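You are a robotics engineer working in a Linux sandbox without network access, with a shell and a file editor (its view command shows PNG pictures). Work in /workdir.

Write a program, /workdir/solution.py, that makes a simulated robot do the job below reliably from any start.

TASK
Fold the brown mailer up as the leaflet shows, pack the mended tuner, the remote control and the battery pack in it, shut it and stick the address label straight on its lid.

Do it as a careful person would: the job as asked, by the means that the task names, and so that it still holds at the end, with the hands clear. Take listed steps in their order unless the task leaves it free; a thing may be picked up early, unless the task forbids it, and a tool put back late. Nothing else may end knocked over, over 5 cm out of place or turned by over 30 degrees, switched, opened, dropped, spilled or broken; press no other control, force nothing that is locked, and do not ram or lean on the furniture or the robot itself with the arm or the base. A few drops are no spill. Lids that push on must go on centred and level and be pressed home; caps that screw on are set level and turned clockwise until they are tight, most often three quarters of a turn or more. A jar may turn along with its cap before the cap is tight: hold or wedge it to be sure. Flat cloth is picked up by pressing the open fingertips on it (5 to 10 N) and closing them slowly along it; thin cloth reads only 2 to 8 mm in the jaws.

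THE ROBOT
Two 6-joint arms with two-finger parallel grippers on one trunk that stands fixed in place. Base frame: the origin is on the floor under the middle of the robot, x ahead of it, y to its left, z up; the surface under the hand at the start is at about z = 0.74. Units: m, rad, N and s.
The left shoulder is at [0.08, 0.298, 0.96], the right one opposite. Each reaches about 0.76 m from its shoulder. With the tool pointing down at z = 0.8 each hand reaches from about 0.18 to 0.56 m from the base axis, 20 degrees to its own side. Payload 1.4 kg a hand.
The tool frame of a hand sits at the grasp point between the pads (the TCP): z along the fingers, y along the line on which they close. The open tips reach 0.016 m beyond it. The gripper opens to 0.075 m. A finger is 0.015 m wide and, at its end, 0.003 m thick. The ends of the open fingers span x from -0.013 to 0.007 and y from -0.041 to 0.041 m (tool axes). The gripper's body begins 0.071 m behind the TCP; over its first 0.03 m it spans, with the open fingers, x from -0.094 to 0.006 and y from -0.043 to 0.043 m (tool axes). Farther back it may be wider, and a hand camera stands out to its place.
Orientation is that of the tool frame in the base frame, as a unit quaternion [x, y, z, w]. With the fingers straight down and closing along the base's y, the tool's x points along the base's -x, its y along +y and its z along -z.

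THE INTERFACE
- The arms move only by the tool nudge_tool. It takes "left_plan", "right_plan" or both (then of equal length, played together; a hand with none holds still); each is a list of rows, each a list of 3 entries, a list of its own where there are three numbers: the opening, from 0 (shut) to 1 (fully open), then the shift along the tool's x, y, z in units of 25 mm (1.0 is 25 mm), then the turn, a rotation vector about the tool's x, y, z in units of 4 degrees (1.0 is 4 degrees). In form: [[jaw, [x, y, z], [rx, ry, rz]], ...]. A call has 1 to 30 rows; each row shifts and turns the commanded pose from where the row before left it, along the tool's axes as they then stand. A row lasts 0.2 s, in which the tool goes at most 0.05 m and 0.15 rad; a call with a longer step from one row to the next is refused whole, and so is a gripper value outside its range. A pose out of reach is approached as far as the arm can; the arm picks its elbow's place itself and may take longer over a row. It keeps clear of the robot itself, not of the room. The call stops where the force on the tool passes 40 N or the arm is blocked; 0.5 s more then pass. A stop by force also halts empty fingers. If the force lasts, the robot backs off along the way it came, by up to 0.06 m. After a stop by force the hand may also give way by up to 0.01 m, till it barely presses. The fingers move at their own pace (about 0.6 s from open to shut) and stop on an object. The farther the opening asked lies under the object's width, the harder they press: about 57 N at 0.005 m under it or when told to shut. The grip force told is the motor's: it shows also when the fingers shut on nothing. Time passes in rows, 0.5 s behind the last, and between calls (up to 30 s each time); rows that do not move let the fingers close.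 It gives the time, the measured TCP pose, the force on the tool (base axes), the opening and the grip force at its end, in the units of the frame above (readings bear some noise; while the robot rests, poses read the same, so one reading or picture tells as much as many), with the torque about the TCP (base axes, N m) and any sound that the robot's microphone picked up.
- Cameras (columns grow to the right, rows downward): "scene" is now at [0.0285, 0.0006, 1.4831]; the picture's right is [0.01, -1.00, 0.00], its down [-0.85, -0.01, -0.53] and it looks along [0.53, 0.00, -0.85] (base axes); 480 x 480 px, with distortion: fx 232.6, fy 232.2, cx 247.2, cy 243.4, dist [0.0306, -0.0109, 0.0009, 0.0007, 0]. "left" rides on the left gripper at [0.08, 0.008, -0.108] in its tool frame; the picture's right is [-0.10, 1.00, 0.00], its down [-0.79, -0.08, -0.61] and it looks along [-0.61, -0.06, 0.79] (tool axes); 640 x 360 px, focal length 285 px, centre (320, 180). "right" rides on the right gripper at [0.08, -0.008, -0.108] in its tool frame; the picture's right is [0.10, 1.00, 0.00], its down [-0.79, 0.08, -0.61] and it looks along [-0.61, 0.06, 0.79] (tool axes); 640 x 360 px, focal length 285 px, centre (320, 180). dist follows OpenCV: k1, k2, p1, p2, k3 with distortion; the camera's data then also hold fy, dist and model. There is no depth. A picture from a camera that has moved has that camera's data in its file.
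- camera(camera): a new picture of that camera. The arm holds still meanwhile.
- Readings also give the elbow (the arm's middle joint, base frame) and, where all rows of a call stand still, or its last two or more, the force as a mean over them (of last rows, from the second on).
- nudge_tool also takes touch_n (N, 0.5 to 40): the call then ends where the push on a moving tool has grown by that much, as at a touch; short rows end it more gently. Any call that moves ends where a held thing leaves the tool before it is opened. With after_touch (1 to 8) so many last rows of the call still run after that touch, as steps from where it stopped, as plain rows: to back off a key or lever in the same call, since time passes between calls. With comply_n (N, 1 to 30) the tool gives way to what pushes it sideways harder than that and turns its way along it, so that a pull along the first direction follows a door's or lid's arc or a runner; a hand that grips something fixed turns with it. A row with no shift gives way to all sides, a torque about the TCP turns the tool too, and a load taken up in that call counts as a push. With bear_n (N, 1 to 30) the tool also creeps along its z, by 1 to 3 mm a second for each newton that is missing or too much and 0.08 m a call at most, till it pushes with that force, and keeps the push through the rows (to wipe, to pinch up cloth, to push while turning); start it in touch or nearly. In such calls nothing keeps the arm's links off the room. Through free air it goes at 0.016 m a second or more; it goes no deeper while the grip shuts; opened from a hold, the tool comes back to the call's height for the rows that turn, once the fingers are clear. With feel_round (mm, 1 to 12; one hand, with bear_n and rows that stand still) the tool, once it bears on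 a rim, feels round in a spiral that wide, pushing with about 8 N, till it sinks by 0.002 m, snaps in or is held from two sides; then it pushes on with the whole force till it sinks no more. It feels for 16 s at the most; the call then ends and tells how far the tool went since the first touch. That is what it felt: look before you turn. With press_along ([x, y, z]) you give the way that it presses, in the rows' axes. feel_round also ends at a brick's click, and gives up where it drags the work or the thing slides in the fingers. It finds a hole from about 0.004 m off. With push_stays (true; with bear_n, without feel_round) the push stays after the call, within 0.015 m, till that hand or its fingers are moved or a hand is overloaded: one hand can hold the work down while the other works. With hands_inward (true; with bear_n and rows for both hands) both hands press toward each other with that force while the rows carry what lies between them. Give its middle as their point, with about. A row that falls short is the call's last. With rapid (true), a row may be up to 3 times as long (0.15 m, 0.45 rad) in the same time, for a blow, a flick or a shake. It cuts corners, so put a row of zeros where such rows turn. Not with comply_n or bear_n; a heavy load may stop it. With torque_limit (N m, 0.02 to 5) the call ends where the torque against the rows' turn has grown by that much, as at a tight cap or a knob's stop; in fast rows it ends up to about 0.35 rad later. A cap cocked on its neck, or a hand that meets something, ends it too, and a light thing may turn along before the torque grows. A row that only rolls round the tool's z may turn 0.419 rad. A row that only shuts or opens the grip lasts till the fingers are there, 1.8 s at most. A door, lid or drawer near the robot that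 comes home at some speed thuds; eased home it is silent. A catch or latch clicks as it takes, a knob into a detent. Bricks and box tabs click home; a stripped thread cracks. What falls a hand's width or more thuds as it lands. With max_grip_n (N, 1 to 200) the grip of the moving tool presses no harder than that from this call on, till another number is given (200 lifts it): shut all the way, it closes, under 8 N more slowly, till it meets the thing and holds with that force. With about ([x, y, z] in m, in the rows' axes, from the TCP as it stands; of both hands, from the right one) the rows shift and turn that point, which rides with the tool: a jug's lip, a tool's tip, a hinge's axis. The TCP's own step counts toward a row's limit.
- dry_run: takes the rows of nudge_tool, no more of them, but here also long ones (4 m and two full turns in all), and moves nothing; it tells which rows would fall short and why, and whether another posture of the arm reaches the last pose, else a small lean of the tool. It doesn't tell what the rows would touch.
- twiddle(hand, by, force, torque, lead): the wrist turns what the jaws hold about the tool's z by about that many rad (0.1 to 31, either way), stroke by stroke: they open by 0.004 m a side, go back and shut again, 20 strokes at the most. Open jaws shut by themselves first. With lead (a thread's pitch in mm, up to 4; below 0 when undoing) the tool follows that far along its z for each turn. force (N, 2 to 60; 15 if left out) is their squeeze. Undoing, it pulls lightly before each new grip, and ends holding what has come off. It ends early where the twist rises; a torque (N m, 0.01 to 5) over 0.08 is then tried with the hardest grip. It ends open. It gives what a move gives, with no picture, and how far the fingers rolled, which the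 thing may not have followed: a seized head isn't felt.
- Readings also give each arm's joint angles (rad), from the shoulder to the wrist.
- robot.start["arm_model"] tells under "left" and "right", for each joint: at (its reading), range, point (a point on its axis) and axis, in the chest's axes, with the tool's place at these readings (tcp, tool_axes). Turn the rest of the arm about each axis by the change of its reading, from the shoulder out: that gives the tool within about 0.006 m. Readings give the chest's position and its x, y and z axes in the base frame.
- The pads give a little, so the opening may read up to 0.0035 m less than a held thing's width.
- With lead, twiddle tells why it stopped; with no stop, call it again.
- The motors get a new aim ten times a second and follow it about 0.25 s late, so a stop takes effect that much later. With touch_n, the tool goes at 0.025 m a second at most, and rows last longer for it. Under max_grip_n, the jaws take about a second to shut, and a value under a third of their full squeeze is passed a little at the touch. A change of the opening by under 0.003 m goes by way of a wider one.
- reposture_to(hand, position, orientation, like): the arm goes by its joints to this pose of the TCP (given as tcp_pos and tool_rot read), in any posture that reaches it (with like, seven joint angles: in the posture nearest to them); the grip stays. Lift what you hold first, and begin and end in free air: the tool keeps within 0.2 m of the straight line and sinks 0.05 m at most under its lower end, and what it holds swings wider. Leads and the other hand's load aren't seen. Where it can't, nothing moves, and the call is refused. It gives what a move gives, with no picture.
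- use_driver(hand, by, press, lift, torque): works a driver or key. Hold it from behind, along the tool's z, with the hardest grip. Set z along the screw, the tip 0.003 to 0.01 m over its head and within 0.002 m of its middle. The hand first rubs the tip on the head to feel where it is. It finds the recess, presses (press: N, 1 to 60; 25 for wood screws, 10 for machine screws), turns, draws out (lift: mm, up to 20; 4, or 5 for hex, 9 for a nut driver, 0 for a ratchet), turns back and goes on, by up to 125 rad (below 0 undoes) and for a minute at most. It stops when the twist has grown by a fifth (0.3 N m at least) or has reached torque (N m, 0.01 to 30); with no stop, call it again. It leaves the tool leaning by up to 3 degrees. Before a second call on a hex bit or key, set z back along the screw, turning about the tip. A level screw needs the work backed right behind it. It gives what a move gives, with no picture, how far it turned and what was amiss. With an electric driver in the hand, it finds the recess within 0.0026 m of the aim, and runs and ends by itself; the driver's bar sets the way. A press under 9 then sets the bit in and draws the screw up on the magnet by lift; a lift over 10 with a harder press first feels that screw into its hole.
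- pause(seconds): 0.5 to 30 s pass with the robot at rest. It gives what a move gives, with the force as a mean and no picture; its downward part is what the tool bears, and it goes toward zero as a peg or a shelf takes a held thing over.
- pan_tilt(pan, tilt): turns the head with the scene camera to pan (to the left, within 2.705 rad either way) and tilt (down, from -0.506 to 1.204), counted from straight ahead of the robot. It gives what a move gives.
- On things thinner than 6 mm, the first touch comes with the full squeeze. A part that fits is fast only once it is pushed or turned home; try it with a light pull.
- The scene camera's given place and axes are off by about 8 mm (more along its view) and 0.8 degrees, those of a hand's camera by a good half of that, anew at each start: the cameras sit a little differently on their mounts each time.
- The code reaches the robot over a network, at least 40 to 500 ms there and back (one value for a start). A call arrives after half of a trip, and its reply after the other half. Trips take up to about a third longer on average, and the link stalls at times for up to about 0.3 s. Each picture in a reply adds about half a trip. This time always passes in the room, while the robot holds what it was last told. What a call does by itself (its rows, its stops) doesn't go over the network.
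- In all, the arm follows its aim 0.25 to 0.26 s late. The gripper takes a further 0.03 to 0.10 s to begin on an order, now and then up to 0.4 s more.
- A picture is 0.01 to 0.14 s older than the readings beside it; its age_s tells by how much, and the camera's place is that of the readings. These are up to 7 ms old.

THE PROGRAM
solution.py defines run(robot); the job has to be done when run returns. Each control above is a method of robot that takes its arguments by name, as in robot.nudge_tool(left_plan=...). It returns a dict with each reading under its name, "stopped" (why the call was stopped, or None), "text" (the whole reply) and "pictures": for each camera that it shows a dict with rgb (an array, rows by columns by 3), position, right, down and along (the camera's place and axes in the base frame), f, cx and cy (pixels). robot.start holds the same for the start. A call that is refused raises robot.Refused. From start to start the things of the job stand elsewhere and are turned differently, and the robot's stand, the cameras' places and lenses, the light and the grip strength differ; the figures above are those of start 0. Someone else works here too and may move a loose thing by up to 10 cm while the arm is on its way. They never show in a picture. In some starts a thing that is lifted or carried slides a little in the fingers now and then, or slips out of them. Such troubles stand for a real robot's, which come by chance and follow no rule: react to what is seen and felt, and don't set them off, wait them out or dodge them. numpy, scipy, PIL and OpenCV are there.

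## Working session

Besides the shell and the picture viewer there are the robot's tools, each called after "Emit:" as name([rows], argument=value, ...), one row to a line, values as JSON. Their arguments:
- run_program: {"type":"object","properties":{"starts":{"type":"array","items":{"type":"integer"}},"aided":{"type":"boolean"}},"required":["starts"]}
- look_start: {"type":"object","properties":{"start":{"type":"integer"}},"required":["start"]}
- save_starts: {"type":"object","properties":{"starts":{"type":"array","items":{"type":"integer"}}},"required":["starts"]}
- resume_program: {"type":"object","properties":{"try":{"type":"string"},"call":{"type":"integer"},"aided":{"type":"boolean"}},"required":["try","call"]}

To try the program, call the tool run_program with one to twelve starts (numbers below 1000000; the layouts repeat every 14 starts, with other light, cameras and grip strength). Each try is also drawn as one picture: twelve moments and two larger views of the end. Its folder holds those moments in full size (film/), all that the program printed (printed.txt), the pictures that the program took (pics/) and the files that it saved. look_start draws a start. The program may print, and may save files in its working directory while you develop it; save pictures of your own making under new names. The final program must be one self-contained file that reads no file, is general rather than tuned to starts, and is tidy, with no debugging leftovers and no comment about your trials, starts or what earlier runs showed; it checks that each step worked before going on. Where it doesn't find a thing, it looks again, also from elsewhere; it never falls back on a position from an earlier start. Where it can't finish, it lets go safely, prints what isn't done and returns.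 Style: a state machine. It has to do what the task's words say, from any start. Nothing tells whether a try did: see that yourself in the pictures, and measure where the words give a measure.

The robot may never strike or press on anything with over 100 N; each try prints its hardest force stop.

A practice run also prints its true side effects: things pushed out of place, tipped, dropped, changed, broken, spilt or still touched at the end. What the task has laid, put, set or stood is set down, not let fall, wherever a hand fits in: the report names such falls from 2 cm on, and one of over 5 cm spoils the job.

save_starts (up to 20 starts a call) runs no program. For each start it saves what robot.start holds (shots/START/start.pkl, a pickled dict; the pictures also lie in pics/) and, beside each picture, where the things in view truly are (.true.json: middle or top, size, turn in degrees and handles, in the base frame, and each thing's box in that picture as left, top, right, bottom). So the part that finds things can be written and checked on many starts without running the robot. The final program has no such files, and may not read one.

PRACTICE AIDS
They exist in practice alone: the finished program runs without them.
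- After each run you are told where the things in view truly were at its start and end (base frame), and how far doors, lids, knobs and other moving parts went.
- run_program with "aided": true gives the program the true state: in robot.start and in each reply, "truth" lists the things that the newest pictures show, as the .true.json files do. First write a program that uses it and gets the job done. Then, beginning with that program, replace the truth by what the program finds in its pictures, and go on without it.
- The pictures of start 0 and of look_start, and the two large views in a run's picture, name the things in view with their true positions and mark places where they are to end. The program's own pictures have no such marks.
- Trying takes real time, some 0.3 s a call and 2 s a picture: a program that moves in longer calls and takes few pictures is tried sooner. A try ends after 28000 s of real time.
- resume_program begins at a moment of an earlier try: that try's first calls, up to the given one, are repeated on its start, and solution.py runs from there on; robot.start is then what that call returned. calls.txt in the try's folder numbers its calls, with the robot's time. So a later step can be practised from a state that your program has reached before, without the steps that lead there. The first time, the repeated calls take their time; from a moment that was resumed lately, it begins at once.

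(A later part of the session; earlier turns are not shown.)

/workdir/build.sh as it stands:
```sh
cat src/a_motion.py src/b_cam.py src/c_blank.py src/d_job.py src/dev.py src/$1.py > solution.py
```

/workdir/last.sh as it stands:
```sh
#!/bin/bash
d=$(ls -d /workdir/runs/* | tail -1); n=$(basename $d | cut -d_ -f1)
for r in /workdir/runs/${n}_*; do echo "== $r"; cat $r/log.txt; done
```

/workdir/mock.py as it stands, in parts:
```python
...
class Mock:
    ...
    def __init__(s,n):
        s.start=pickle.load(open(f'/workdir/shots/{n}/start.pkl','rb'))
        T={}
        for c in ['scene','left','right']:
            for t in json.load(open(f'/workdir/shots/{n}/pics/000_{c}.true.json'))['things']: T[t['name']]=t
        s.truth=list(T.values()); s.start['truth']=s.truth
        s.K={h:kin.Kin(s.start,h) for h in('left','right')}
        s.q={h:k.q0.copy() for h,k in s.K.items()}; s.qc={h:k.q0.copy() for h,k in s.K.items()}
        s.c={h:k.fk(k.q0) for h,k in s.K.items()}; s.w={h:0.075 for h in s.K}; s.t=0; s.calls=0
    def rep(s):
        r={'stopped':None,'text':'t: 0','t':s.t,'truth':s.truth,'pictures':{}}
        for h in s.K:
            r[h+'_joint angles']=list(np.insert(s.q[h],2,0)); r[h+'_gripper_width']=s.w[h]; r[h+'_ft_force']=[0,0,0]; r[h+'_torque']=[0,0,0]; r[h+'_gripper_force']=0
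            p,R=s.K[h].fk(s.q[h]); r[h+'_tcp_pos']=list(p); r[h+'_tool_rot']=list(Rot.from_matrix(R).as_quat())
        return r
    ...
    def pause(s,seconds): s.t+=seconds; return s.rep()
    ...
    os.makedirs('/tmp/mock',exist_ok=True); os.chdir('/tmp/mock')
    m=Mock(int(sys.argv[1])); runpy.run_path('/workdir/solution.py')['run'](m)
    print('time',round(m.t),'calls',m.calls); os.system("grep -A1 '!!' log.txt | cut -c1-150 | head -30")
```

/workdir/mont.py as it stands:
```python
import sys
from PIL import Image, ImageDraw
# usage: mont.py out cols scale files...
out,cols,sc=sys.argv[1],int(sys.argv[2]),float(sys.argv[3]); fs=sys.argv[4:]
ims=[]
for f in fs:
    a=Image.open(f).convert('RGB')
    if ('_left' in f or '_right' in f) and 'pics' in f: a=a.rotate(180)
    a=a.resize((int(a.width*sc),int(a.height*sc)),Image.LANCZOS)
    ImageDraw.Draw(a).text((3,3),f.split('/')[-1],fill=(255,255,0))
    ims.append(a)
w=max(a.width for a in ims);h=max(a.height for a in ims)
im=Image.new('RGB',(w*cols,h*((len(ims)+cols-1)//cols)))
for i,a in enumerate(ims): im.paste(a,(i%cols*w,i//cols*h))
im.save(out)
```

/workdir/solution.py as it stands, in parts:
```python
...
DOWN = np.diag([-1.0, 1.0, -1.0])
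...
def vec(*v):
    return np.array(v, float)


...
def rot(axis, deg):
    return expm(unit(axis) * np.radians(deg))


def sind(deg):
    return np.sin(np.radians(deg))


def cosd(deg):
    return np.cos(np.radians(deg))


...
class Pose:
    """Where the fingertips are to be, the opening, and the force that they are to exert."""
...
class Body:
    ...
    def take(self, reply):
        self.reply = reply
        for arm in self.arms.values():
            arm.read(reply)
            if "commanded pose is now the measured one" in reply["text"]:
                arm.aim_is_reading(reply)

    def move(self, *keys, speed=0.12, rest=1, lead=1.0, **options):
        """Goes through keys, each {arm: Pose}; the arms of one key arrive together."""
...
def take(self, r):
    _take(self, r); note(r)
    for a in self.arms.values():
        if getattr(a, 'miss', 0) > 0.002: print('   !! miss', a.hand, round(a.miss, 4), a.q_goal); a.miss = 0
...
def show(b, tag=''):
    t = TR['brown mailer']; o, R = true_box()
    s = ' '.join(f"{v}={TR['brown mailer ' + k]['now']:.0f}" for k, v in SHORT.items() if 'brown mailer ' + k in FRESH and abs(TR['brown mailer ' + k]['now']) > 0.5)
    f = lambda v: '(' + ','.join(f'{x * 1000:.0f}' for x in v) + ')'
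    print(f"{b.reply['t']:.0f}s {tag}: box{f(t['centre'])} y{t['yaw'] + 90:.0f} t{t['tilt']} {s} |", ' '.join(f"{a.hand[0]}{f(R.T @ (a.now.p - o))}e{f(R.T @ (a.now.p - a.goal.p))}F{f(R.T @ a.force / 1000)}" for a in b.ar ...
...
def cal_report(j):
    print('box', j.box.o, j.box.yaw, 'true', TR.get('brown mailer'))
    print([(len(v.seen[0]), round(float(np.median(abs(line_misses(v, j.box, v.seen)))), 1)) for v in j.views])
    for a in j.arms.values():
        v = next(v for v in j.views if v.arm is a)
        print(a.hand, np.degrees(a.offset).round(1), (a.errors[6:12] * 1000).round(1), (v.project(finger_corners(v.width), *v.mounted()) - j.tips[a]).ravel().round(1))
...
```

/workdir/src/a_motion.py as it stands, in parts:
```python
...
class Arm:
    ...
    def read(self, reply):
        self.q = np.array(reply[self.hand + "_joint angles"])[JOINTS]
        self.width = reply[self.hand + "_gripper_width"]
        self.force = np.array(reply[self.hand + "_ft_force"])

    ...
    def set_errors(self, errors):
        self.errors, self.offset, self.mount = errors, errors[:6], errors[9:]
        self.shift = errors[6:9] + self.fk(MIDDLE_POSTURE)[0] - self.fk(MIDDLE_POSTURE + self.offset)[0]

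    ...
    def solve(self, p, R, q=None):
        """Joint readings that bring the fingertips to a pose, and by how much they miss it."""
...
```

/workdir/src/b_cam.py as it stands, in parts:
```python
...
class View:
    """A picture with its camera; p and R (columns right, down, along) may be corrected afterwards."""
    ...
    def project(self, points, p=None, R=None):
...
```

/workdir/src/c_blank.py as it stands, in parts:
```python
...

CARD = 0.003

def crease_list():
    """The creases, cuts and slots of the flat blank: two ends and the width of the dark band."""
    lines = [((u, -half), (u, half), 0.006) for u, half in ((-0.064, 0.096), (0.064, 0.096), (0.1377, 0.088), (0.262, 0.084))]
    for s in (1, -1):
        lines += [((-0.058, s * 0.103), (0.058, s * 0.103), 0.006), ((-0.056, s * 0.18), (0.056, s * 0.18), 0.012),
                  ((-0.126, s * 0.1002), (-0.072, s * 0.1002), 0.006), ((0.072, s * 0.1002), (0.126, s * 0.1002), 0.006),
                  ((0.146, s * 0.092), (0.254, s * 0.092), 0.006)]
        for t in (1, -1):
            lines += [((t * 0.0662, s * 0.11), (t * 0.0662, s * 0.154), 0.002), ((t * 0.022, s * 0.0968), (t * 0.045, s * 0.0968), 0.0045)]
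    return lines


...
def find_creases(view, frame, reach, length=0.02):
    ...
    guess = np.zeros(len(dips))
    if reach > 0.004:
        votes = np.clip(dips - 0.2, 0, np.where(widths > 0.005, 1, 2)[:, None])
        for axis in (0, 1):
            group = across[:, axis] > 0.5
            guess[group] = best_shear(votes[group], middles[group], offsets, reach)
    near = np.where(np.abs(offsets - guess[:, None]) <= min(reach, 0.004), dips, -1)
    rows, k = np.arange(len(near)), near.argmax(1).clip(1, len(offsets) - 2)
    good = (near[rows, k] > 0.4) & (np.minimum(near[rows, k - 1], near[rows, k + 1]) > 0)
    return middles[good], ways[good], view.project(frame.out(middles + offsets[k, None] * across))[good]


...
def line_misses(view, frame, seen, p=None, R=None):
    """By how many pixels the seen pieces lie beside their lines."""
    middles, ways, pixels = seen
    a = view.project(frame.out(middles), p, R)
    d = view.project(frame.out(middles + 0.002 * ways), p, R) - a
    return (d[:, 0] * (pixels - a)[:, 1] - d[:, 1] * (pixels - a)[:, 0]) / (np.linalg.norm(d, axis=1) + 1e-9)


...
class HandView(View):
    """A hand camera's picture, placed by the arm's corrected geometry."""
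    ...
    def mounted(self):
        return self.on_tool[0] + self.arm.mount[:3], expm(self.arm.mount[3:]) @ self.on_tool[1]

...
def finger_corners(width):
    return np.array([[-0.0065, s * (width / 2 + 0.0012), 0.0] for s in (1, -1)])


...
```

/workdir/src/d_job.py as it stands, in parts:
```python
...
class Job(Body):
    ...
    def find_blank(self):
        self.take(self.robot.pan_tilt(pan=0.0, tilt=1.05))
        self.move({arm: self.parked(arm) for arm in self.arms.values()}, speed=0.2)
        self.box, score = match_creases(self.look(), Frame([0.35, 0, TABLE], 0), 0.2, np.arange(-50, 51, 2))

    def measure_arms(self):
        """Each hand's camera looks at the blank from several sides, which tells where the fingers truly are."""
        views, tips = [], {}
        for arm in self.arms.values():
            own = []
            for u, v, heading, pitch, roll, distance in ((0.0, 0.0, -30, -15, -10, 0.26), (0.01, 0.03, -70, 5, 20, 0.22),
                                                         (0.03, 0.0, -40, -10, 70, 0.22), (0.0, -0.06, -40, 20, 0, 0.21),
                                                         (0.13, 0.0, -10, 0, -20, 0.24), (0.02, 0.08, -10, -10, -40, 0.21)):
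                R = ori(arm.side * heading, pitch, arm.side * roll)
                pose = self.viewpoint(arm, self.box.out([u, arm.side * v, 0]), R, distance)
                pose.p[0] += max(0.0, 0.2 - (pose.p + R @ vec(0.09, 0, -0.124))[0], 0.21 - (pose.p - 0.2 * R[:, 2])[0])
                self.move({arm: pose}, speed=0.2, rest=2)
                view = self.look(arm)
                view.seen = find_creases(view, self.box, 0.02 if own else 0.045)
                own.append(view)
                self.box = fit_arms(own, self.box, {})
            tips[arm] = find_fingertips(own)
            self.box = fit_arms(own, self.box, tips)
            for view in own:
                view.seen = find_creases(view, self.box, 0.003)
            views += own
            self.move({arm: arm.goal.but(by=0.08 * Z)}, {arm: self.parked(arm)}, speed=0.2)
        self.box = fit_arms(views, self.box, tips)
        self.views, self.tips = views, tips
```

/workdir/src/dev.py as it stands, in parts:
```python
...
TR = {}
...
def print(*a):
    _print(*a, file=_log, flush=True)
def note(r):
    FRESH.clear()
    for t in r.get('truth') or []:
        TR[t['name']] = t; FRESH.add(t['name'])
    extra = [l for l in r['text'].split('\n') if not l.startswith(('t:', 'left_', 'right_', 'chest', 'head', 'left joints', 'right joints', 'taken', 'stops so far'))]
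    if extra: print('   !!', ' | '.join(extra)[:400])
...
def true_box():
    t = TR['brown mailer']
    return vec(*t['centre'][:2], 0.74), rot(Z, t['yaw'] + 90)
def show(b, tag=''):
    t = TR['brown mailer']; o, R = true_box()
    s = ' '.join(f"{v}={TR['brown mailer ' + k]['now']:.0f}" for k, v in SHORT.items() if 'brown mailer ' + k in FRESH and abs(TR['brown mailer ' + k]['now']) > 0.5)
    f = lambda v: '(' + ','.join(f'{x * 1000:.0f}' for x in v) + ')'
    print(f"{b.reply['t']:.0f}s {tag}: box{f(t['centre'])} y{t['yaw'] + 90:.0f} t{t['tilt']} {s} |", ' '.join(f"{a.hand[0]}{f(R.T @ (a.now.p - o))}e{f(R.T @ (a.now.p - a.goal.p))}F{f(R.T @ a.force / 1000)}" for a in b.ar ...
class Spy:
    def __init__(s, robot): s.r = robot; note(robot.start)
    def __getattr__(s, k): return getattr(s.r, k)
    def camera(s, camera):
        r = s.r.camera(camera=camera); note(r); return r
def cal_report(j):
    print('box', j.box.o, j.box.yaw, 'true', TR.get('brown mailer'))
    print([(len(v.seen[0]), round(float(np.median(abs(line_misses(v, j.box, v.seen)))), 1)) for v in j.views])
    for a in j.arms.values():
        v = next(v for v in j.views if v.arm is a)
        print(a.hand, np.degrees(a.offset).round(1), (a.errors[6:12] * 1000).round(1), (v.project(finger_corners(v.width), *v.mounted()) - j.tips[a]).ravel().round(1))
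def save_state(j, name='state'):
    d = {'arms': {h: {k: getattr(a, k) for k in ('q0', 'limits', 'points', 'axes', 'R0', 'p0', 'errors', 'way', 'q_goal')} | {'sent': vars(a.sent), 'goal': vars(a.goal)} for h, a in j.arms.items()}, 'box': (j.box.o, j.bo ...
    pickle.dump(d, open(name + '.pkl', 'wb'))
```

Emit:
run_program(starts=[1,4,10], aided=true)

```text
start 1: the program ran to its end; ended at 114 s after 51 calls; force stops 0; side effects: none; picture: runs/012_start1/film.png
truly, at the start (base frame, m): brown mailer middle [0.36, 0.023, 0.741], turned -110.0 degrees; mended tuner middle [0.29, 0.265, 0.749], turned -13.0 degrees; brown mailer inside top [0.364, 0.022, 0.743], turned -110.0 degrees; remote control middle [0.442, 0.327, 0.748], turned -100.0 degrees; battery pack middle [0.659, 0.235, 0.748], turned 19.0 degrees; address label middle [0.321, -0.304, 0.815], turned -121.0 degrees; brown mailer left front ear middle [0.313, 0.178, 0.741], turned to -0.0 degrees (shut 90.0, open 0.0); brown mailer right outer wall middle [0.312, -0.108, 0.741], turned to 0.0 degrees (shut 90.0, open 0.0); brown mailer right front ear middle [0.222, -0.063, 0.741], turned to -0.0 degrees (shut 90.0, open 0.0); brown mailer right wall top middle [0.298, -0.145, 0.741], turned to 0.0 degrees (shut 90.0, open 0.0); brown mailer left wall top middle [0.423, 0.192, 0.741], turned to 0.0 degrees (shut 90.0, open 0.0); brown mailer left outer wall middle [0.409, 0.154, 0.741], turned to -0.0 degrees (shut 90.0, open 0.0); brown mailer left inner wall middle [0.437, 0.228, 0.741], turned to 0.0 degrees (shut 90.0, open 0.0); brown mailer right inner wall middle [0.284, -0.182, 0.741], turned to 0.0 degrees (shut 90.0, open 0.0); brown mailer front wall middle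 [0.267, 0.058, 0.741], turned to 0.0 degrees (shut 90.0, open 0.0); brown mailer right back ear middle [0.408, -0.132, 0.741], turned to 0.0 degrees (shut 90.0, open 0.0)
truly, at the end (base frame, m): brown mailer middle [0.37, 0.023, 0.741], turned -111.0 degrees; mended tuner middle [0.29, 0.265, 0.749], turned -13.0 degrees; brown mailer inside top [0.374, 0.022, 0.743], turned -111.0 degrees; remote control middle [0.442, 0.327, 0.748], turned -100.0 degrees; battery pack middle [0.659, 0.235, 0.748], turned 19.0 degrees; address label middle [0.321, -0.304, 0.815], turned -121.0 degrees; label feeder middle [0.35, -0.321, 0.777], turned -121.0 degrees; folded grey t-shirt middle [0.459, 0.561, 0.769], turned -89.0 degrees; brown mailer right inner wall middle [0.291, -0.181, 0.742], turned to -0.0 degrees (shut 90.0, open 0.0); brown mailer left front ear middle [0.324, 0.179, 0.742], turned to 0.0 degrees (shut 90.0, open 0.0); folded grey t-shirt middle [0.476, 0.566, 0.749], turned -91.0 degrees; brown mailer left inner wall middle [0.449, 0.228, 0.742], turned to -0.0 degrees (shut 90.0, open 0.0); brown mailer right wall top middle [0.305, -0.145, 0.742], turned to -0.0 degrees (shut 90.0, open 0.0); brown mailer left wall top middle [0.435, 0.191, 0.742], turned to -0.0 degrees (shut 90.0, open 0.0); brown mailer right outer wall middle [0.32, -0.107, 0.742], turned to 0.0 degrees (shut 90.0, open 0.0); brown mailer left outer wall middle [0.42, 0.154, 0.742], turned to 0.0 degrees (shut 90.0, open 0.0)
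truly, parts that move: brown mailer left front ear turns from 90 (shut) to 0 (open) degrees: -0 at the start, -0 to -0 on the way, 0 at the end; brown mailer right outer wall turns from 90 (shut) to 0 (open) degrees: 0 at the start, 0 to 0 on the way, 0 at the end; brown mailer right front ear turns from 90 (shut) to 0 (open) degrees: -0 at the start, -0 to -0 on the way, 0 at the end; brown mailer right wall top turns from 90 (shut) to 0 (open) degrees: 0 at the start, 0 to 0 on the way, -0 at the end; brown mailer left wall top turns from 90 (shut) to 0 (open) degrees: 0 at the start, 0 to 0 on the way, -0 at the end; brown mailer left outer wall turns from 90 (shut) to 0 (open) degrees: -0 at the start, -0 to -0 on the way, 0 at the end; brown mailer left inner wall turns from 90 (shut) to 0 (open) degrees: 0 at the start, 0 to 0 on the way, -0 at the end; brown mailer right inner wall turns from 90 (shut) to 0 (open) degrees: 0 at the start, 0 to 0 on the way, -0 at the end

start 4: the program ran to its end; ended at 124 s after 51 calls; force stops 0; side effects: none; picture: runs/012_start4/film.png
truly, at the start (base frame, m): brown mailer middle [0.383, -0.06, 0.741], turned -77.0 degrees; mended tuner middle [0.509, 0.192, 0.749], turned -37.0 degrees; brown mailer inside top [0.387, -0.059, 0.743], turned -77.0 degrees; remote control middle [0.311, 0.248, 0.748], turned -95.0 degrees; battery pack middle [0.654, 0.279, 0.748], turned 46.0 degrees; address label middle [0.33, -0.402, 0.815], turned -108.0 degrees; label feeder middle [0.361, -0.412, 0.777], turned -108.0 degrees; folded grey t-shirt middle [0.409, 0.511, 0.769], turned -89.0 degrees; folded grey t-shirt middle [0.426, 0.516, 0.749], turned -91.0 degrees; brown mailer right inner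 wall middle [0.433, -0.274, 0.741], turned to 0.0 degrees (shut 90.0, open 0.0); brown mailer right front ear middle [0.316, -0.208, 0.741], turned to -0.0 degrees (shut 90.0, open 0.0); brown mailer right wall top middle [0.424, -0.235, 0.741], turned to 0.0 degrees (shut 90.0, open 0.0); white button middle [0.337, 0.739, 0.755], turned -90.0 degrees; brown mailer right outer wall middle [0.415, -0.197, 0.741], turned to -0.0 degrees (shut 90.0, open 0.0); green t-shirt middle [0.578, -0.456, 0.763], its own corners (two of the hem, then the upper outer ends) [[0.646, -0.397, 0.746], [0.562, -0.477, 0.742], [0.535, -0.291, 0.741], [0.7, -0.364, 0.742]], the middle of its top edge [0.594, -0.321, 0.748], 21% lying open; black socket collar middle [0.39, 0.755, 0.753], turned -90.0 degrees
truly, at the end (base frame, m): brown mailer middle [0.39, -0.059, 0.742], turned -76.0 degrees; mended tuner middle [0.509, 0.192, 0.749], turned -37.0 degrees; brown mailer inside top [0.394, -0.058, 0.743], turned -76.0 degrees; remote control middle [0.311, 0.248, 0.748], turned -95.0 degrees; battery pack middle [0.654, 0.279, 0.748], turned 46.0 degrees; address label middle [0.33, -0.402, 0.815], turned -108.0 degrees; label feeder middle [0.361, -0.412, 0.777], turned -108.0 degrees; folded grey t-shirt middle [0.409, 0.511, 0.769], turned -89.0 degrees; folded grey t-shirt middle [0.426, 0.516, 0.749], turned -91.0 degrees; brown mailer right front ear middle [0.324, -0.207, 0.742], turned to 0.0 degrees (shut 90.0, open 0.0); brown mailer right inner wall middle [0.442, -0.272, 0.742], turned to -0.0 degrees (shut 90.0, open 0.0); brown mailer right wall top middle [0.432, -0.233, 0.742], turned to 0.0 degrees (shut 90.0, open 0.0); brown mailer left inner wall middle [0.339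, 0.154, 0.742], turned to 0.0 degrees (shut 90.0, open 0.0); brown mailer right outer wall middle [0.423, -0.195, 0.742], turned to 0.0 degrees (shut 90.0, open 0.0); brown mailer left wall top middle [0.348, 0.116, 0.742], turned to 0.0 degrees (shut 90.0, open 0.0); green t-shirt middle [0.578, -0.456, 0.763], its own corners (two of the hem, then the upper outer ends) [[0.646, -0.397, 0.746], [0.562, -0.477, 0.742], [0.535, -0.291, 0.741], [0.7, -0.364, 0.741]], the middle of its top edge [0.594, -0.321, 0.748], 21% lying open
truly, parts that move: brown mailer right inner wall turns from 90 (shut) to 0 (open) degrees: 0 at the start, 0 to 0 on the way, -0 at the end; brown mailer right front ear turns from 90 (shut) to 0 (open) degrees: -0 at the start, -0 to -0 on the way, 0 at the end; brown mailer right wall top turns from 90 (shut) to 0 (open) degrees: 0 at the start, 0 to 0 on the way, 0 at the end; brown mailer right outer wall turns from 90 (shut) to 0 (open) degrees: -0 at the start, -0 to -0 on the way, 0 at the end; brown mailer left inner wall turns from 90 (shut) to 0 (open) degrees: 0 at the start, 0 to 0 on the way, 0 at the end; brown mailer front wall turns from 90 (shut) to 0 (open) degrees: 0 at the start, 0 to 0 on the way, 0 at the end; brown mailer left front ear turns from 90 (shut) to 0 (open) degrees: -0 at the start, -0 to -0 on the way, 0 at the end; brown mailer left outer wall turns from 90 (shut) to 0 (open) degrees: -0 at the start, -0 to -0 on the way, 0 at the end

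start 10: the program ran to its end; ended at 133 s after 51 calls; force stops 0; side effects: none; picture: runs/012_start10/film.png
truly, at the start (base frame, m): brown mailer middle [0.368, 0.023, 0.741], turned -72.0 degrees; mended tuner middle [0.511, 0.296, 0.749], turned -34.0 degrees; brown mailer inside top [0.372, 0.024, 0.743], turned -72.0 degrees; remote control middle [0.314, 0.327, 0.748], turned 59.0 degrees; battery pack middle [0.631, 0.276, 0.748], turned -116.0 degrees; address label middle [0.297, -0.359, 0.815], turned -102.0 degrees; brown mailer right front ear middle [0.314, -0.13, 0.741], turned to -0.0 degrees (shut 90.0, open 0.0); brown mailer front wall middle [0.273, -0.008, 0.741], turned to 0.0 degrees (shut 90.0, open 0.0); folded grey t-shirt middle [0.409, 0.561, 0.769], turned -89.0 degrees; brown mailer right outer wall middle [0.412, -0.11, 0.741], turned to -0.0 degrees (shut 90.0, open 0.0); brown mailer right wall top middle [0.424, -0.148, 0.741], turned to 0.0 degrees (shut 90.0, open 0.0); folded grey t-shirt middle [0.426, 0.566, 0.749], turned -91.0 degrees; brown mailer left front ear middle [0.234, 0.115, 0.741], turned to -0.0 degrees (shut 90.0, open 0.0); brown mailer right inner wall middle [0.436, -0.186, 0.741], turned to 0.0 degrees (shut 90.0, open 0.0); brown mailer right back ear middle [0.503, -0.069, 0.741], turned to 0.0 degrees (shut 90.0, open 0.0); brown mailer back wall middle [0.464, 0.054, 0.741], turned to -0.0 degrees (shut 90.0, open 0.0)
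truly, at the end (base frame, m): brown mailer middle [0.378, 0.024, 0.742], turned -71.0 degrees; mended tuner middle [0.511, 0.296, 0.749], turned -34.0 degrees; brown mailer inside top [0.382, 0.025, 0.743], turned -71.0 degrees; remote control middle [0.314, 0.328, 0.748], turned 60.0 degrees; battery pack middle [0.631, 0.276, 0.748], turned -116.0 degrees; address label middle [0.297, -0.359, 0.815], turned -102.0 degrees; label feeder middle [0.329, -0.366, 0.777], turned -102.0 degrees; folded grey t-shirt middle [0.409, 0.561, 0.769], turned -89.0 degrees; brown mailer left inner wall middle [0.308, 0.232, 0.742], turned to 0.0 degrees (shut 90.0, open 0.0); folded grey t-shirt middle [0.426, 0.566, 0.749], turned -91.0 degrees; brown mailer left wall top middle [0.321, 0.195, 0.742], turned to 0.0 degrees (shut 90.0, open 0.0); brown mailer left outer wall middle [0.333, 0.157, 0.742], turned to 0.1 degrees (shut 90.0, open 0.0); brown mailer left back ear middle [0.431, 0.178, 0.742], turned to 0.0 degrees (shut 90.0, open 0.0); brown mailer right front ear middle [0.325, -0.13, 0.742], turned to 0.0 degrees (shut 90.0, open 0.0); brown mailer right inner wall middle [0.448, -0.184, 0.742], turned to -0.0 degrees (shut 90.0, open 0.0); brown mailer left front ear middle [0.243, 0.115, 0.742], turned to 0.0 degrees (shut 90.0, open 0.0)
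truly, parts that move: brown mailer right front ear turns from 90 (shut) to 0 (open) degrees: -0 at the start, -0 to -0 on the way, 0 at the end; brown mailer front wall turns from 90 (shut) to 0 (open) degrees: 0 at the start, 0 to 0 on the way, 0 at the end; brown mailer right outer wall turns from 90 (shut) to 0 (open) degrees: -0 at the start, -0 to -0 on the way, 0 at the end; brown mailer right wall top turns from 90 (shut) to 0 (open) degrees: 0 at the start, 0 to 0 on the way, -0 at the end; brown mailer left front ear turns from 90 (shut) to 0 (open) degrees: -0 at the start, -0 to -0 on the way, 0 at the end; brown mailer right inner wall turns from 90 (shut) to 0 (open) degrees: 0 at the start, 0 to 0 on the way, -0 at the end; brown mailer right back ear turns from 90 (shut) to 0 (open) degrees: 0 at the start, 0 to 0 on the way, 0 at the end; brown mailer back wall turns from 90 (shut) to 0 (open) degrees: -0 at the start, -0 to -0 on the way, -0 at the end
```

```bash
cd /workdir && bash last.sh
```

```text
== /workdir/runs/012_start1
/workdir/runs/012_start1 True
scene [0.3377 0.013  0.74  ] -20
box [0.3597 0.012  0.74  ] -19.59487159645166 true {'name': 'brown mailer', 'centre': [0.36, 0.023, 0.741], 'size': [0.206, 0.128, 0.003], 'yaw': -110.0, 'tilt': 0, 'foot_top_z': [0.74, 0.743]}
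[(19, 1.2), (26, 1.0), (13, 2.8), (25, 0.4), (15, 0.7), (11, 1.7), (13, 0.9), (9, 4.4), (9, 1.4), (17, 0.6), (11, 0.8), (9, 5.1)]
left [ 0.6 -0.6 -0.2  3.8 -0.6  2.5] [  1.1   4.2  -7.4 -15.    4.2   2.5] [1.5 0.1 2.1 0.3]
right [ 2.  -0.2  1.1  6.1 -1.2  0.7] [ -1.1  -4.1  -2.2 -13.2  -1.5   4. ] [-0.1 -0.6  0.2 -0.9]
t 54.4
left touch -4.9 [ 0.8 -2.2  6. ]
left touch -2.4 [-0.6  1.8  6.5]
left touch -5.0 [-2.5  1.3  8. ]
right touch -0.5 [-1.6  0.5  7.1]
right touch -3.5 [-1.4  0.3  7.8]
right touch -3.5 [-2.5 -1.9  4.5]
== /workdir/runs/012_start10
/workdir/runs/012_start10 True
scene [0.366 0.022 0.74 ] 18
   !! miss right 0.0187 [0.7406 1.2643 0.42   1.4359 1.5907 0.9883]
box [0.3656 0.0296 0.74  ] 16.17428237762092 true {'name': 'brown mailer', 'centre': [0.368, 0.023, 0.741], 'size': [0.206, 0.128, 0.003], 'yaw': -72.0, 'tilt': 0, 'foot_top_z': [0.74, 0.743]}
[(20, 0.4), (18, 5.8), (10, 1.8), (20, 0.5), (7, 0.3), (10, 1.7), (14, 0.9), (28, 1.0), (22, 1.1), (18, 0.9), (5, 2.5), (2, 2.3)]
left [ 2.9 -0.9  0.5  2.7  2.4 -1.6] [ -1.6   5.7  -4.4 -13.5   0.9  -2.7] [0.6 2.5 1.9 2.7]
right [ 0.7 -0.1  0.8  0.6 -1.3  1.5] [  1.6  -5.7  -7.  -10.8  -0.1   1. ] [-0.7  0.4 -0.   0.4]
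t 65.9
left touch -1.4 [-1.8  0.8  8.5]
left touch -3.4 [-2.9  0.9  8.7]
left touch -6.9 [-1.3 -0.3  3.2]
right touch -3.9 [-0.9  0.   5.3]
right touch -2.1 [-0.3 -1.1  7. ]
right touch -0.7 [-3.  -2.7  6.4]
== /workdir/runs/012_start4
/workdir/runs/012_start4 True
scene [ 0.3839 -0.0699  0.74  ] 14
   !! miss left 0.0088 [0.8508 1.0978 0.7069 1.4359 1.4824 0.5035]
   !! miss left 0.0099 [ 0.7738  1.3211  0.42    1.4359  1.54   -1.1644]
   !! miss left 0.0181 [0.6687 1.2701 0.42   1.4359 1.5539 0.8188]
box [ 0.3808 -0.0571  0.74  ] 12.814702765930253 true {'name': 'brown mailer', 'centre': [0.383, -0.06, 0.741], 'size': [0.206, 0.128, 0.003], 'yaw': -77.0, 'tilt': 0, 'foot_top_z': [0.74, 0.743]}
[(15, 1.6), (16, 2.2), (7, 6.1), (17, 0.6), (8, 0.8), (8, 2.6), (14, 0.9), (20, 2.0), (10, 0.9), (22, 0.8), (14, 1.5), (8, 1.2)]
left [2.2 0.2 0.8 2.4 1.3 3.2] [ -0.4   7.2  -8.6 -11.5  -2.7   0.6] [ 4.1 -3.7  4.8 -3.3]
right [ 1.6 -0.5  0.7  3.3 -1.4 -0.7] [  0.4  -7.2  -8.6 -20.7  -2.2   1. ] [ 1.4 -0.7  1.2 -0.7]
t 59.6
left touch -5.7 [-3.5  2.5  4.8]
left touch -7.2 [-3.1  1.6  5. ]
left touch -5.4 [-3.2  1.1  4.7]
right touch -5.8 [-2.   0.1  3.7]
right touch -4.0 [-1.7 -1.1  6. ]
   !! miss right 0.006 [ 0.4523  0.3155  2.6455 -0.5158  1.2703 -1.9595]
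   !! miss right 0.006 [ 0.4523  0.5119  2.6479 -0.7145  1.2703 -1.9595]
right touch -4.1 [-3.8  0.1  3.5]
   !! miss right 0.006 [ 0.4523  0.264   2.6396 -0.4584  1.2703 -1.9595]
```

```bash
cd /workdir && ls runs/012_start4/pics | head -40 | tr '\n' ' ' && rm -f v/a.png && python3 mont.py v/a.png 3 0.7 $(ls runs/012_start4/pics/*left.png | tail -6)
```

```text
000_left.json 000_left.png 000_right.json 000_right.png 000_scene.json 000_scene.png 003_scene.json 003_scene.png 006_left.json 006_left.png 008_left.json 008_left.png 011_left.json 011_left.png 013_left.json 013_left.png 016_left.json 016_left.png 018_left.json 018_left.png 022_right.json 022_right.png 025_right.json 025_right.png 027_right.json 027_right.png 030_right.json 030_right.png 032_right.json 032_right.png 035_right.json 035_right.png 
```

View /workdir/v/a.png

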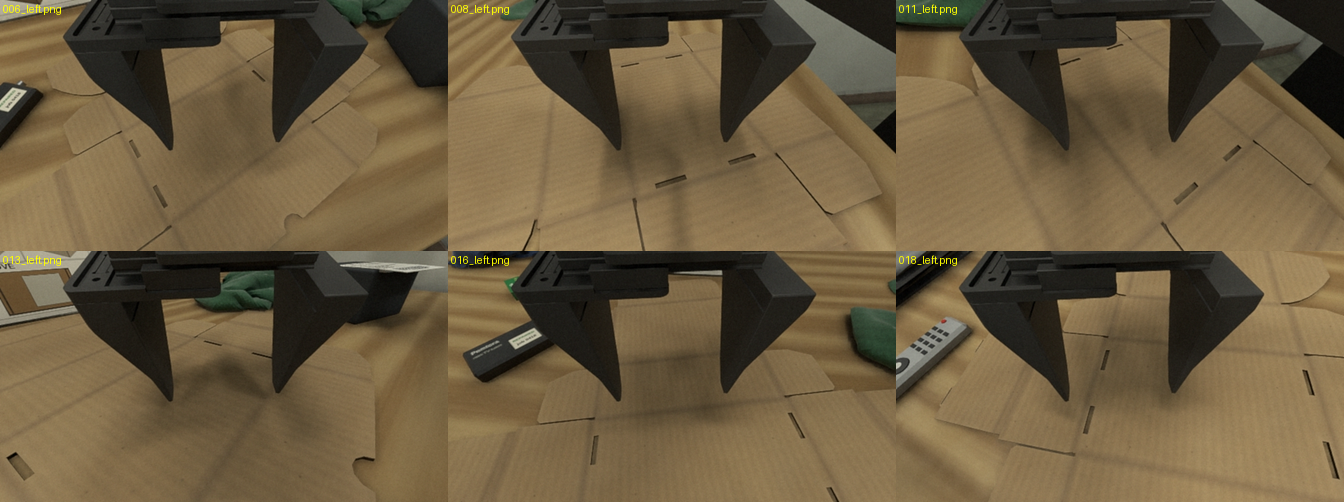

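```bash
cd /workdir && cat > t_cal.py <<'E'
import pickle,time,glob,json,sys
exec(''.join(open(f'src/{f}.py').read() for f in('a_motion','b_cam','c_blank','d_job')))
import mock
np.set_printoptions(precision=1,suppress=True,linewidth=200)
def overlay(v,F,seen=None):
    im=v.rgb.copy()
    for a,b,w in crease_list():
        p=v.project(F.out([[*a,CARD],[*b,CARD]]));cv2.line(im,*[tuple(int(c*8) for c in x) for x in p],(0,255,0),1,cv2.LINE_AA,3)
    for p in (v.seen if seen is None else seen)[2]:cv2.circle(im,tuple(int(c) for c in p),2,(255,0,0),-1)
    return im[::-1,::-1,::-1]
for d in sys.argv[1:]:
    n=int(d.split('start')[1]);m=mock.Mock(n%14);t=[t for t in m.truth if t['name']=='brown mailer'][0]
    files=[f for f in sorted(glob.glob(d+'/pics/*.png')) if '/000_' not in f]
    j=Job(m);K=[0]
    def look(arm=None):
        f=files.pop(0);pic=json.load(open(f[:-3]+'json'));pic['rgb']=cv2.imread(f)[...,::-1].copy()
        if not arm:return View(pic)
        V=View(pic);V0=View(m.start['pictures'][arm.hand]);R=V.R@V0.R.T@arm.R0;p=V.p-R@arm.R0.T@(V0.p-arm.p0)
        e=arm.errors;arm.set_errors(0*e);lim=arm.limits;arm.limits=lim+[-.2,.2];arm.q=arm.solve(p,R)[0];arm.limits=lim;arm.set_errors(e)
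        return HandView(pic,arm)
    j.look=look
    fc=find_creases
    def find_creases(v,F,reach):
        s=fc(v,F,reach)
        if reach>0.004:cv2.imwrite(f'/tmp/o{K[0]:02d}.png',overlay(v,F,s));K[0]+=1
        return s
    j.find_blank();t0=time.time();j.measure_arms();find_creases=fc
    print(d,(j.box.o-t['centre'])*1000,j.box.yaw-t['yaw']-90,time.time()-t0)
    print([(len(v.seen[0]), round(float(np.median(abs(line_misses(v, j.box, v.seen)))), 1)) for v in j.views])
    for a in j.arms.values():
        v = next(v for v in j.views if v.arm is a)
        print(a.hand, np.degrees(a.offset), (a.errors[6:12] * 1000), (v.project(finger_corners(v.width), *v.mounted()) - j.tips[a]).ravel())
E
rm -f v/a.png; python3 t_cal.py runs/012_start4 && python3 mont.py v/a.png 2 1 /tmp/o00.png /tmp/o06.png
```

```text
runs/012_start4 [-4.8  4.6 -1. ] -0.0934229008692995 3.5682687759399414
[(14, 2.7), (17, 1.8), (7, 6.2), (4, 1.2), (7, 2.8), (5, 3.1), (14, 0.7), (21, 1.7), (10, 0.4), (24, 0.5), (14, 1.7), (8, 0.7)]
left [ 1.8 -0.2  1.1  3.4 -0.1  1.8] [  0.2   5.6  -4.8 -10.1   1.2   2.7] [-0.  -0.   0.1  0.3]
right [ 2.  -0.3  0.6  3.3 -1.2 -0.7] [ -0.2  -5.5  -8.9 -20.2  -1.5   0.6] [-0.1  0.3  0.1  0.3]
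```

View /workdir/v/a.png

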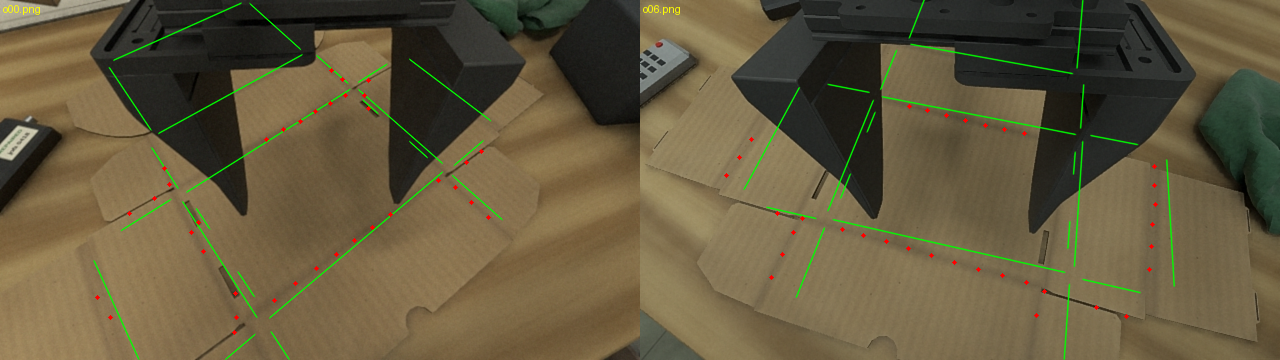

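```bash
cd /workdir && sed -i 's/\[\[-0.0065, s \* (width/[[0.0065, s * (width/; s/fingers. far corners/fingers'"'"' corners/' src/c_blank.py && sed -i 's/    good = (near\[rows, k\] > 0.4) & (np.minimum(near\[rows, k - 1\], near\[rows, k + 1\]) > 0)/& \& (widths != SLOT)/; s/s \* 0.0968), 0.0045)/s * 0.0968), SLOT)/; s/^CARD = 0.003/CARD = 0.003\nSLOT = 0.0045/' src/c_blank.py && python3 t_cal.py runs/012_start{4,1,10}
```

```text
runs/012_start4 [-1.4 -0.6 -1. ] 0.8942031273082875 3.3974952697753906
[(30, 0.5), (39, 1.1), (13, 1.6), (13, 0.4), (27, 1.6), (25, 1.5), (34, 0.3), (26, 0.7), (28, 0.4), (30, 0.8), (23, 1.3), (21, 0.6)]
left [ 1.2  0.7 -0.9  3.1  2.4  4.8] [-0.6  1.8 -0.9  2.6  2.7  2.5] [ 0.  -0.2  0.3  0.1]
right [ 0.4 -0.5  0.9  4.2 -0.5 -3.5] [ 0.6 -1.8 -2.7 -7.5 -1.9  0.2] [-0.2  0.   0.1 -0. ]
runs/012_start1 [-0.   0.1 -1. ] -0.2826692639132773 3.3048083782196045
[(34, 0.7), (34, 0.5), (35, 0.6), (33, 0.4), (28, 1.5), (23, 0.5), (28, 0.5), (33, 0.5), (27, 1.5), (16, 0.5), (36, 0.5), (35, 0.5)]
left [ 0.1 -0.4  0.6  4.1  0.7  1. ] [-0.3  1.5 -3.6 -2.   4.2  2.7] [-0.2  0.2  0.2  0. ]
right [-0.3  0.3  0.4  4.5 -1.2  0.1] [ 0.3 -1.5 -0.5 -1.8 -0.3  2.5] [-0.4  0.1  0.5  0.2]
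runs/012_start10 [-2.5 -1.6 -1. ] 0.07391736567521434 3.100231647491455
[(33, 0.5), (36, 0.7), (33, 0.8), (14, 0.6), (33, 1.4), (35, 0.5), (41, 0.6), (39, 0.3), (37, 0.4), (37, 0.6), (9, 1.1), (4, 1.8)]
left [ 0.5  0.3  0.5  0.6  1.4 -2.2] [ 0.   1.5 -2.3 -0.8 -0.2 -3.8] [-0.7  0.4  0.4  0.1]
right [ 0.5 -0.1  0.9  1.7 -0.  -0.6] [-0.  -1.5 -2.5  2.2  0.7  1.2] [-0.3  0.1  0.2 -0. ]
```

```bash
cd /workdir && sed -i 's/view.seen = find_creases(view, self.box, 0.003)/view.seen = find_creases(view, self.box, 0.01)/' src/d_job.py && python3 t_cal.py runs/012_start{4,10} | grep -v '^\[' ; python3 - <<'E'
import json
for n in range(14):
    T={}
    for c in ['scene','left','right']:
        for t in json.load(open(f'shots/{n}/pics/000_{c}.true.json'))['things']: T[t['name']]=t
    print(n,' '.join(f"{k[:3]}({T[k]['centre'][0]:.2f},{T[k]['centre'][1]:.2f},{T[k]['yaw']+90:.0f})" for k in('brown mailer','mended tuner','remote control','battery pack','label feeder','folded grey t-shirt','green t-shirt') if k in T and 'yaw' in T[k]))
s=open('src/dev.py').read()
s=s[:s.index('class Spy')]+s[s.index('def cal_report'):s.index('def save_state')]+'''class Spy:
    def __init__(s, robot): s.r = robot; s.n = 0; s.start = robot.start; s.Refused = robot.Refused; note(robot.start)
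    def __getattr__(s, k):
        def f(**kw):
            s.n += 1
            r = getattr(s.r, k)(**kw)
            if k == 'camera': note(r)
            return r
        return f
class _P(pickle.Pickler):
    def persistent_id(s, o):
        if isinstance(o, Spy): return 'robot'
        if isinstance(o, type) and o.__module__ == Spy.__module__ and globals().get(o.__name__) is o: return o.__name__
def freeze(o, name):
    with open(name, 'wb') as f: _P(f).dump(o)
def thaw(name, robot=None):
    u = pickle.Unpickler.__new__(type('U', (pickle.Unpickler,), {'persistent_load': lambda s, k: robot if k == 'robot' else globals()[k]}))
    u.__init__(open(name, 'rb')); return u.load()
def ck(j, name):
    freeze((j, dict(TR), j.robot.n), f'ck_{name}.pkl'); print(f'## checkpoint {name}: call {j.robot.n} t {j.reply["t"]}')
def resume(robot, path):
    spy = Spy(robot); fresh = dict(TR)
    j, tr, spy.n = thaw('/workdir/runs/' + path + '.pkl', spy); TR.update(tr); TR.update(fresh)
    if hasattr(robot, 'adopt'): robot.adopt(j)
    return j
'''
s=s.replace('''    t = TR['brown mailer']; o, R = true_box()
''','''    t = TR['brown mailer']; o, R = b.box.o, b.box.R
''')
open('src/dev.py','w').write(s)
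s=open('mock.py').read()
s=s.replace("    def rep(s):","""    def adopt(s,j):
        for h,a in j.arms.items():
            s.q[h]=a.q.copy();s.qc[h]=a.q.copy();s.c[h]=(a.sent.p.copy(),a.sent.R.copy())
    def rep(s):""")
open('mock.py','w').write(s)
E
head -5 runs/012_start4/calls.txt | cut -c1-150; tail -1 runs/012_start4/calls.txt | cut -c1-150
```

```text
runs/012_start4 [-1.6 -1.4 -1. ] 0.791912012520811 4.259206295013428
left [ 1.1  0.8 -1.6  3.5  2.3  4.5] [-0.4  2.2 -0.6  2.2  3.5  2. ] [-0.1 -0.1  0.5  0.1]
right [ 0.6 -0.7  0.8  4.4 -0.4 -3.1] [ 0.4 -2.2 -3.1 -7.3 -2.  -0.1] [-0.3  0.   0.3  0. ]
runs/012_start10 [-2.5 -1.3 -1. ] 0.13632633460967725 3.7170028686523438
left [ 0.5  0.2  0.6  0.6  1.2 -2.3] [ 0.1  1.2 -2.5 -0.7 -0.4 -3.9] [-0.7  0.4  0.4  0.1]
right [ 0.5 -0.1  0.8  1.8 -0.1 -0.7] [-0.1 -1.2 -2.6  2.3  0.8  1.3] [-0.3  0.1  0.2 -0. ]
0 bro(0.39,0.11,27) men(0.78,0.33,58) rem(0.38,0.38,-23) bat(0.59,0.39,181)
1 bro(0.36,0.02,-20) men(0.29,0.27,77) rem(0.44,0.33,-10) bat(0.66,0.23,109)
2 bro(0.42,-0.03,-2) men(0.59,0.28,-83) rem(0.35,0.25,68) bat(0.74,0.18,206)
3 bro(0.35,-0.10,-15) men(0.55,0.15,118) rem(0.37,0.26,0) bat(0.28,0.14,217) fol(0.43,0.47,-1)
4 bro(0.38,-0.06,13) men(0.51,0.19,53) rem(0.31,0.25,-5) bat(0.65,0.28,136) lab(0.36,-0.41,-18) fol(0.43,0.52,-1)
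5 bro(0.38,0.07,15) men(0.55,0.34,77) rem(0.34,0.34,2) bat(0.69,0.31,-26)
6 bro(0.30,0.05,16) men(0.49,0.35,71) rem(0.34,0.38,22) bat(0.64,0.27,232)
7 bro(0.34,-0.08,3) men(0.46,0.17,114) rem(0.22,0.22,-1) bat(0.56,0.23,47)
8 bro(0.27,-0.03,-31) men(0.44,0.24,-86) rem(0.24,0.24,18) bat(0.50,0.15,116)
9 bro(0.35,0.12,-7) men(0.64,0.32,88) rem(0.32,0.42,16) bat(0.60,0.42,-7)
10 bro(0.37,0.02,18) men(0.51,0.30,56) rem(0.31,0.33,149) bat(0.63,0.28,-26) fol(0.43,0.57,-1)
11 bro(0.39,-0.01,3) men(0.55,0.23,95) rem(0.36,0.30,9) bat(0.71,0.19,-45) fol(0.47,0.52,-1)
12 bro(0.36,-0.01,-3) men(0.50,0.29,89) rem(0.33,0.30,1) bat(0.66,0.24,24)
13 bro(0.34,0.01,-4) men(0.51,0.33,125) rem(0.30,0.35,4) bat(0.24,0.28,-7)
1 1.3 s pan_tilt
2 2.9 s nudge_tool
3 3.1 s camera
4 9.4 s nudge_tool
5 9.6 s camera
51 123.7 s nudge_tool
```

```bash
cd /workdir && cat > src/exp8.py <<'E'
def run(robot):
    j=Job(Spy(robot));j.find_blank();j.measure_arms();cal_report(j);j.views=None;ck(j,'cal')
    B=j.box
    def both(u,hinge,r,th,F=0,tilt=12,dz=0,down=0,w=0.03,off=0):
        out={}
        for A in (j.left,j.right):
            s=A.side;R=B.R@rot(X,-s*tilt)@DOWN
            p=B.out([u,s*(hinge+r*cosd(th)+off*sind(th)),0.0015+r*sind(th)-off*cosd(th)+dz])-R[:,1]*s*w/2
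            out[A]=Pose(p,R,w,B.R@vec(0,-s*F*cosd(th),-F*sind(th)-down))
        return out
    def lift(u,h,r,top):
        j.move(both(u,h,r+0.008,0,dz=0.025),speed=0.2)
        j.move(both(u,h,r+0.008,0,dz=-0.0015,down=2),speed=0.025);show(j,'down')
        j.move(both(u,h,r,0,F=5,dz=-0.0015,down=1),speed=0.025);show(j,'in')
        j.move(both(u,h,r,0,F=4),speed=0.025)
        for th in range(15,top+1,15):
            j.move(both(u,h,r,th-7.5,F=4),both(u,h,r,th,F=4),speed=0.03);show(j,f'arc{th}')
    u,h,r=-0.095,0.1005,0.0605
    lift(u,h,r,90)
    j.move(both(u,h,r+0.02,90),speed=0.03);show(j,'free')
    j.take(robot.pause(seconds=3));j.robot.n+=1;show(j,'3s');j.look()
    ck(j,'ears')
    u,h,r=0,0.180,0.074
    j.move(both(u,h,r+0.008,0,dz=0.09))
    lift(u,h,r,120)
    j.move(both(u,h,r+0.02,110),speed=0.03);show(j,'free');j.look()
    ck(j,'sides')
E
bash build.sh exp8; sed -i 's/^if __name__==.__main__.:/&\n    np.seterr(all="ignore")/' mock.py; python3 - <<'E'
s=open('mock.py').read()
s=s.replace("runpy.run_path('/workdir/solution.py')['run'](m)","""g={'__name__':'sol'}; exec(compile(open('/workdir/solution.py').read(),'/workdir/solution.py','exec'),g)
    def measure(j):
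        t=g['TR']['brown mailer'];j.box=g['Frame']([*t['centre'][:2],.74],t['yaw']+90)
    g['Job'].measure_arms=measure; g['cal_report']=lambda j:0
    g['run'](m)""")
open('mock.py','w').write(s)
E
python3 mock.py 12
```

```text
time 54 calls 26
```

```bash
cd /workdir && sed -i 's/j.robot.n+=1;//' src/exp8.py && bash build.sh exp8
```

```text
(no output)
```

Emit:
run_program(starts=[12], aided=true)

```text
start 12: the program ran to its end; ended at 103 s after 57 calls; force stops 0; side effects: none; picture: runs/013_start12/film.png
truly, at the start (base frame, m): brown mailer middle [0.362, -0.005, 0.741], turned -93.0 degrees; mended tuner middle [0.496, 0.295, 0.749], turned -1.0 degrees; brown mailer inside top [0.366, -0.006, 0.743], turned -93.0 degrees; remote control middle [0.332, 0.303, 0.748], turned -89.0 degrees; battery pack middle [0.663, 0.245, 0.748], turned -66.0 degrees; address label middle [0.358, -0.433, 0.815], turned -68.0 degrees; brown mailer left inner wall middle [0.374, 0.213, 0.741], turned to 0.0 degrees (shut 90.0, open 0.0); brown mailer left wall top middle [0.372, 0.174, 0.741], turned to 0.0 degrees (shut 90.0, open 0.0); brown mailer right outer wall middle [0.354, -0.145, 0.741], turned to 0.0 degrees (shut 90.0, open 0.0); brown mailer right front ear middle [0.256, -0.129, 0.741], turned to -0.0 degrees (shut 90.0, open 0.0); brown mailer left outer wall middle [0.37, 0.134, 0.741], turned to 0.0 degrees (shut 90.0, open 0.0); brown mailer right wall top middle [0.352, -0.185, 0.741], turned to 0.0 degrees (shut 90.0, open 0.0); brown mailer front wall middle [0.262, 0.0, 0.741], turned to 0.0 degrees (shut 90.0, open 0.0); brown mailer left front ear middle [0.27, 0.129, 0.741], turned to -0.0 degrees (shut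 90.0, open 0.0); brown mailer right inner wall middle [0.35, -0.224, 0.741], turned to 0.0 degrees (shut 90.0, open 0.0); brown mailer right back ear middle [0.454, -0.14, 0.741], turned to 0.0 degrees (shut 90.0, open 0.0)
truly, at the end (base frame, m): brown mailer middle [0.368, -0.026, 0.742], turned -91.0 degrees; mended tuner middle [0.496, 0.295, 0.749], turned -1.0 degrees; brown mailer inside top [0.372, -0.026, 0.743], turned -91.0 degrees; remote control middle [0.332, 0.303, 0.748], turned -89.0 degrees; battery pack middle [0.663, 0.245, 0.748], turned -66.0 degrees; address label middle [0.358, -0.433, 0.815], turned -68.0 degrees; brown mailer left outer wall middle [0.37, 0.114, 0.742], turned to 0.0 degrees (shut 90.0, open 0.0); brown mailer left wall top middle [0.371, 0.154, 0.742], turned to -0.0 degrees (shut 90.0, open 0.0); brown mailer right outer wall middle [0.366, -0.166, 0.742], turned to 0.0 degrees (shut 90.0, open 0.0); brown mailer left inner wall middle [0.371, 0.193, 0.742], turned to -0.0 degrees (shut 90.0, open 0.0); brown mailer right wall top middle [0.366, -0.206, 0.742], turned to -0.1 degrees (shut 90.0, open 0.0); brown mailer right front ear middle [0.267, -0.153, 0.742], turned to 0.0 degrees (shut 90.0, open 0.0); brown mailer left front ear middle [0.271, 0.104, 0.742], turned to 0.0 degrees (shut 90.0, open 0.0); brown mailer left back ear middle [0.469, 0.102, 0.742], turned to 0.0 degrees (shut 90.0, open 0.0); brown mailer right inner wall middle [0.365, -0.245, 0.742], turned to 0.1 degrees (shut 90.0, open 0.0); brown mailer right back ear middle [0.466, -0.156, 0.742], turned to 0.0 degrees (shut 90.0, open 0.0)
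truly, parts that move: brown mailer left inner wall turns from 90 (shut) to 0 (open) degrees: 0 at the start, 0 to 0 on the way, -0 at the end; brown mailer left wall top turns from 90 (shut) to 0 (open) degrees: 0 at the start, 0 to 0 on the way, -0 at the end; brown mailer right outer wall turns from 90 (shut) to 0 (open) degrees: 0 at the start, 0 to 0 on the way, 0 at the end; brown mailer right front ear turns from 90 (shut) to 0 (open) degrees: -0 at the start, -0 to -0 on the way, 0 at the end; brown mailer left outer wall turns from 90 (shut) to 0 (open) degrees: 0 at the start, 0 to 0 on the way, 0 at the end; brown mailer right wall top turns from 90 (shut) to 0 (open) degrees: 0 at the start, -0.1 to 0 on the way, -0.1 at the end; brown mailer front wall turns from 90 (shut) to 0 (open) degrees: 0 at the start, 0 to 0 on the way, 0 at the end; brown mailer left front ear turns from 90 (shut) to 0 (open) degrees: -0 at the start, -0 to -0 on the way, 0 at the end
```

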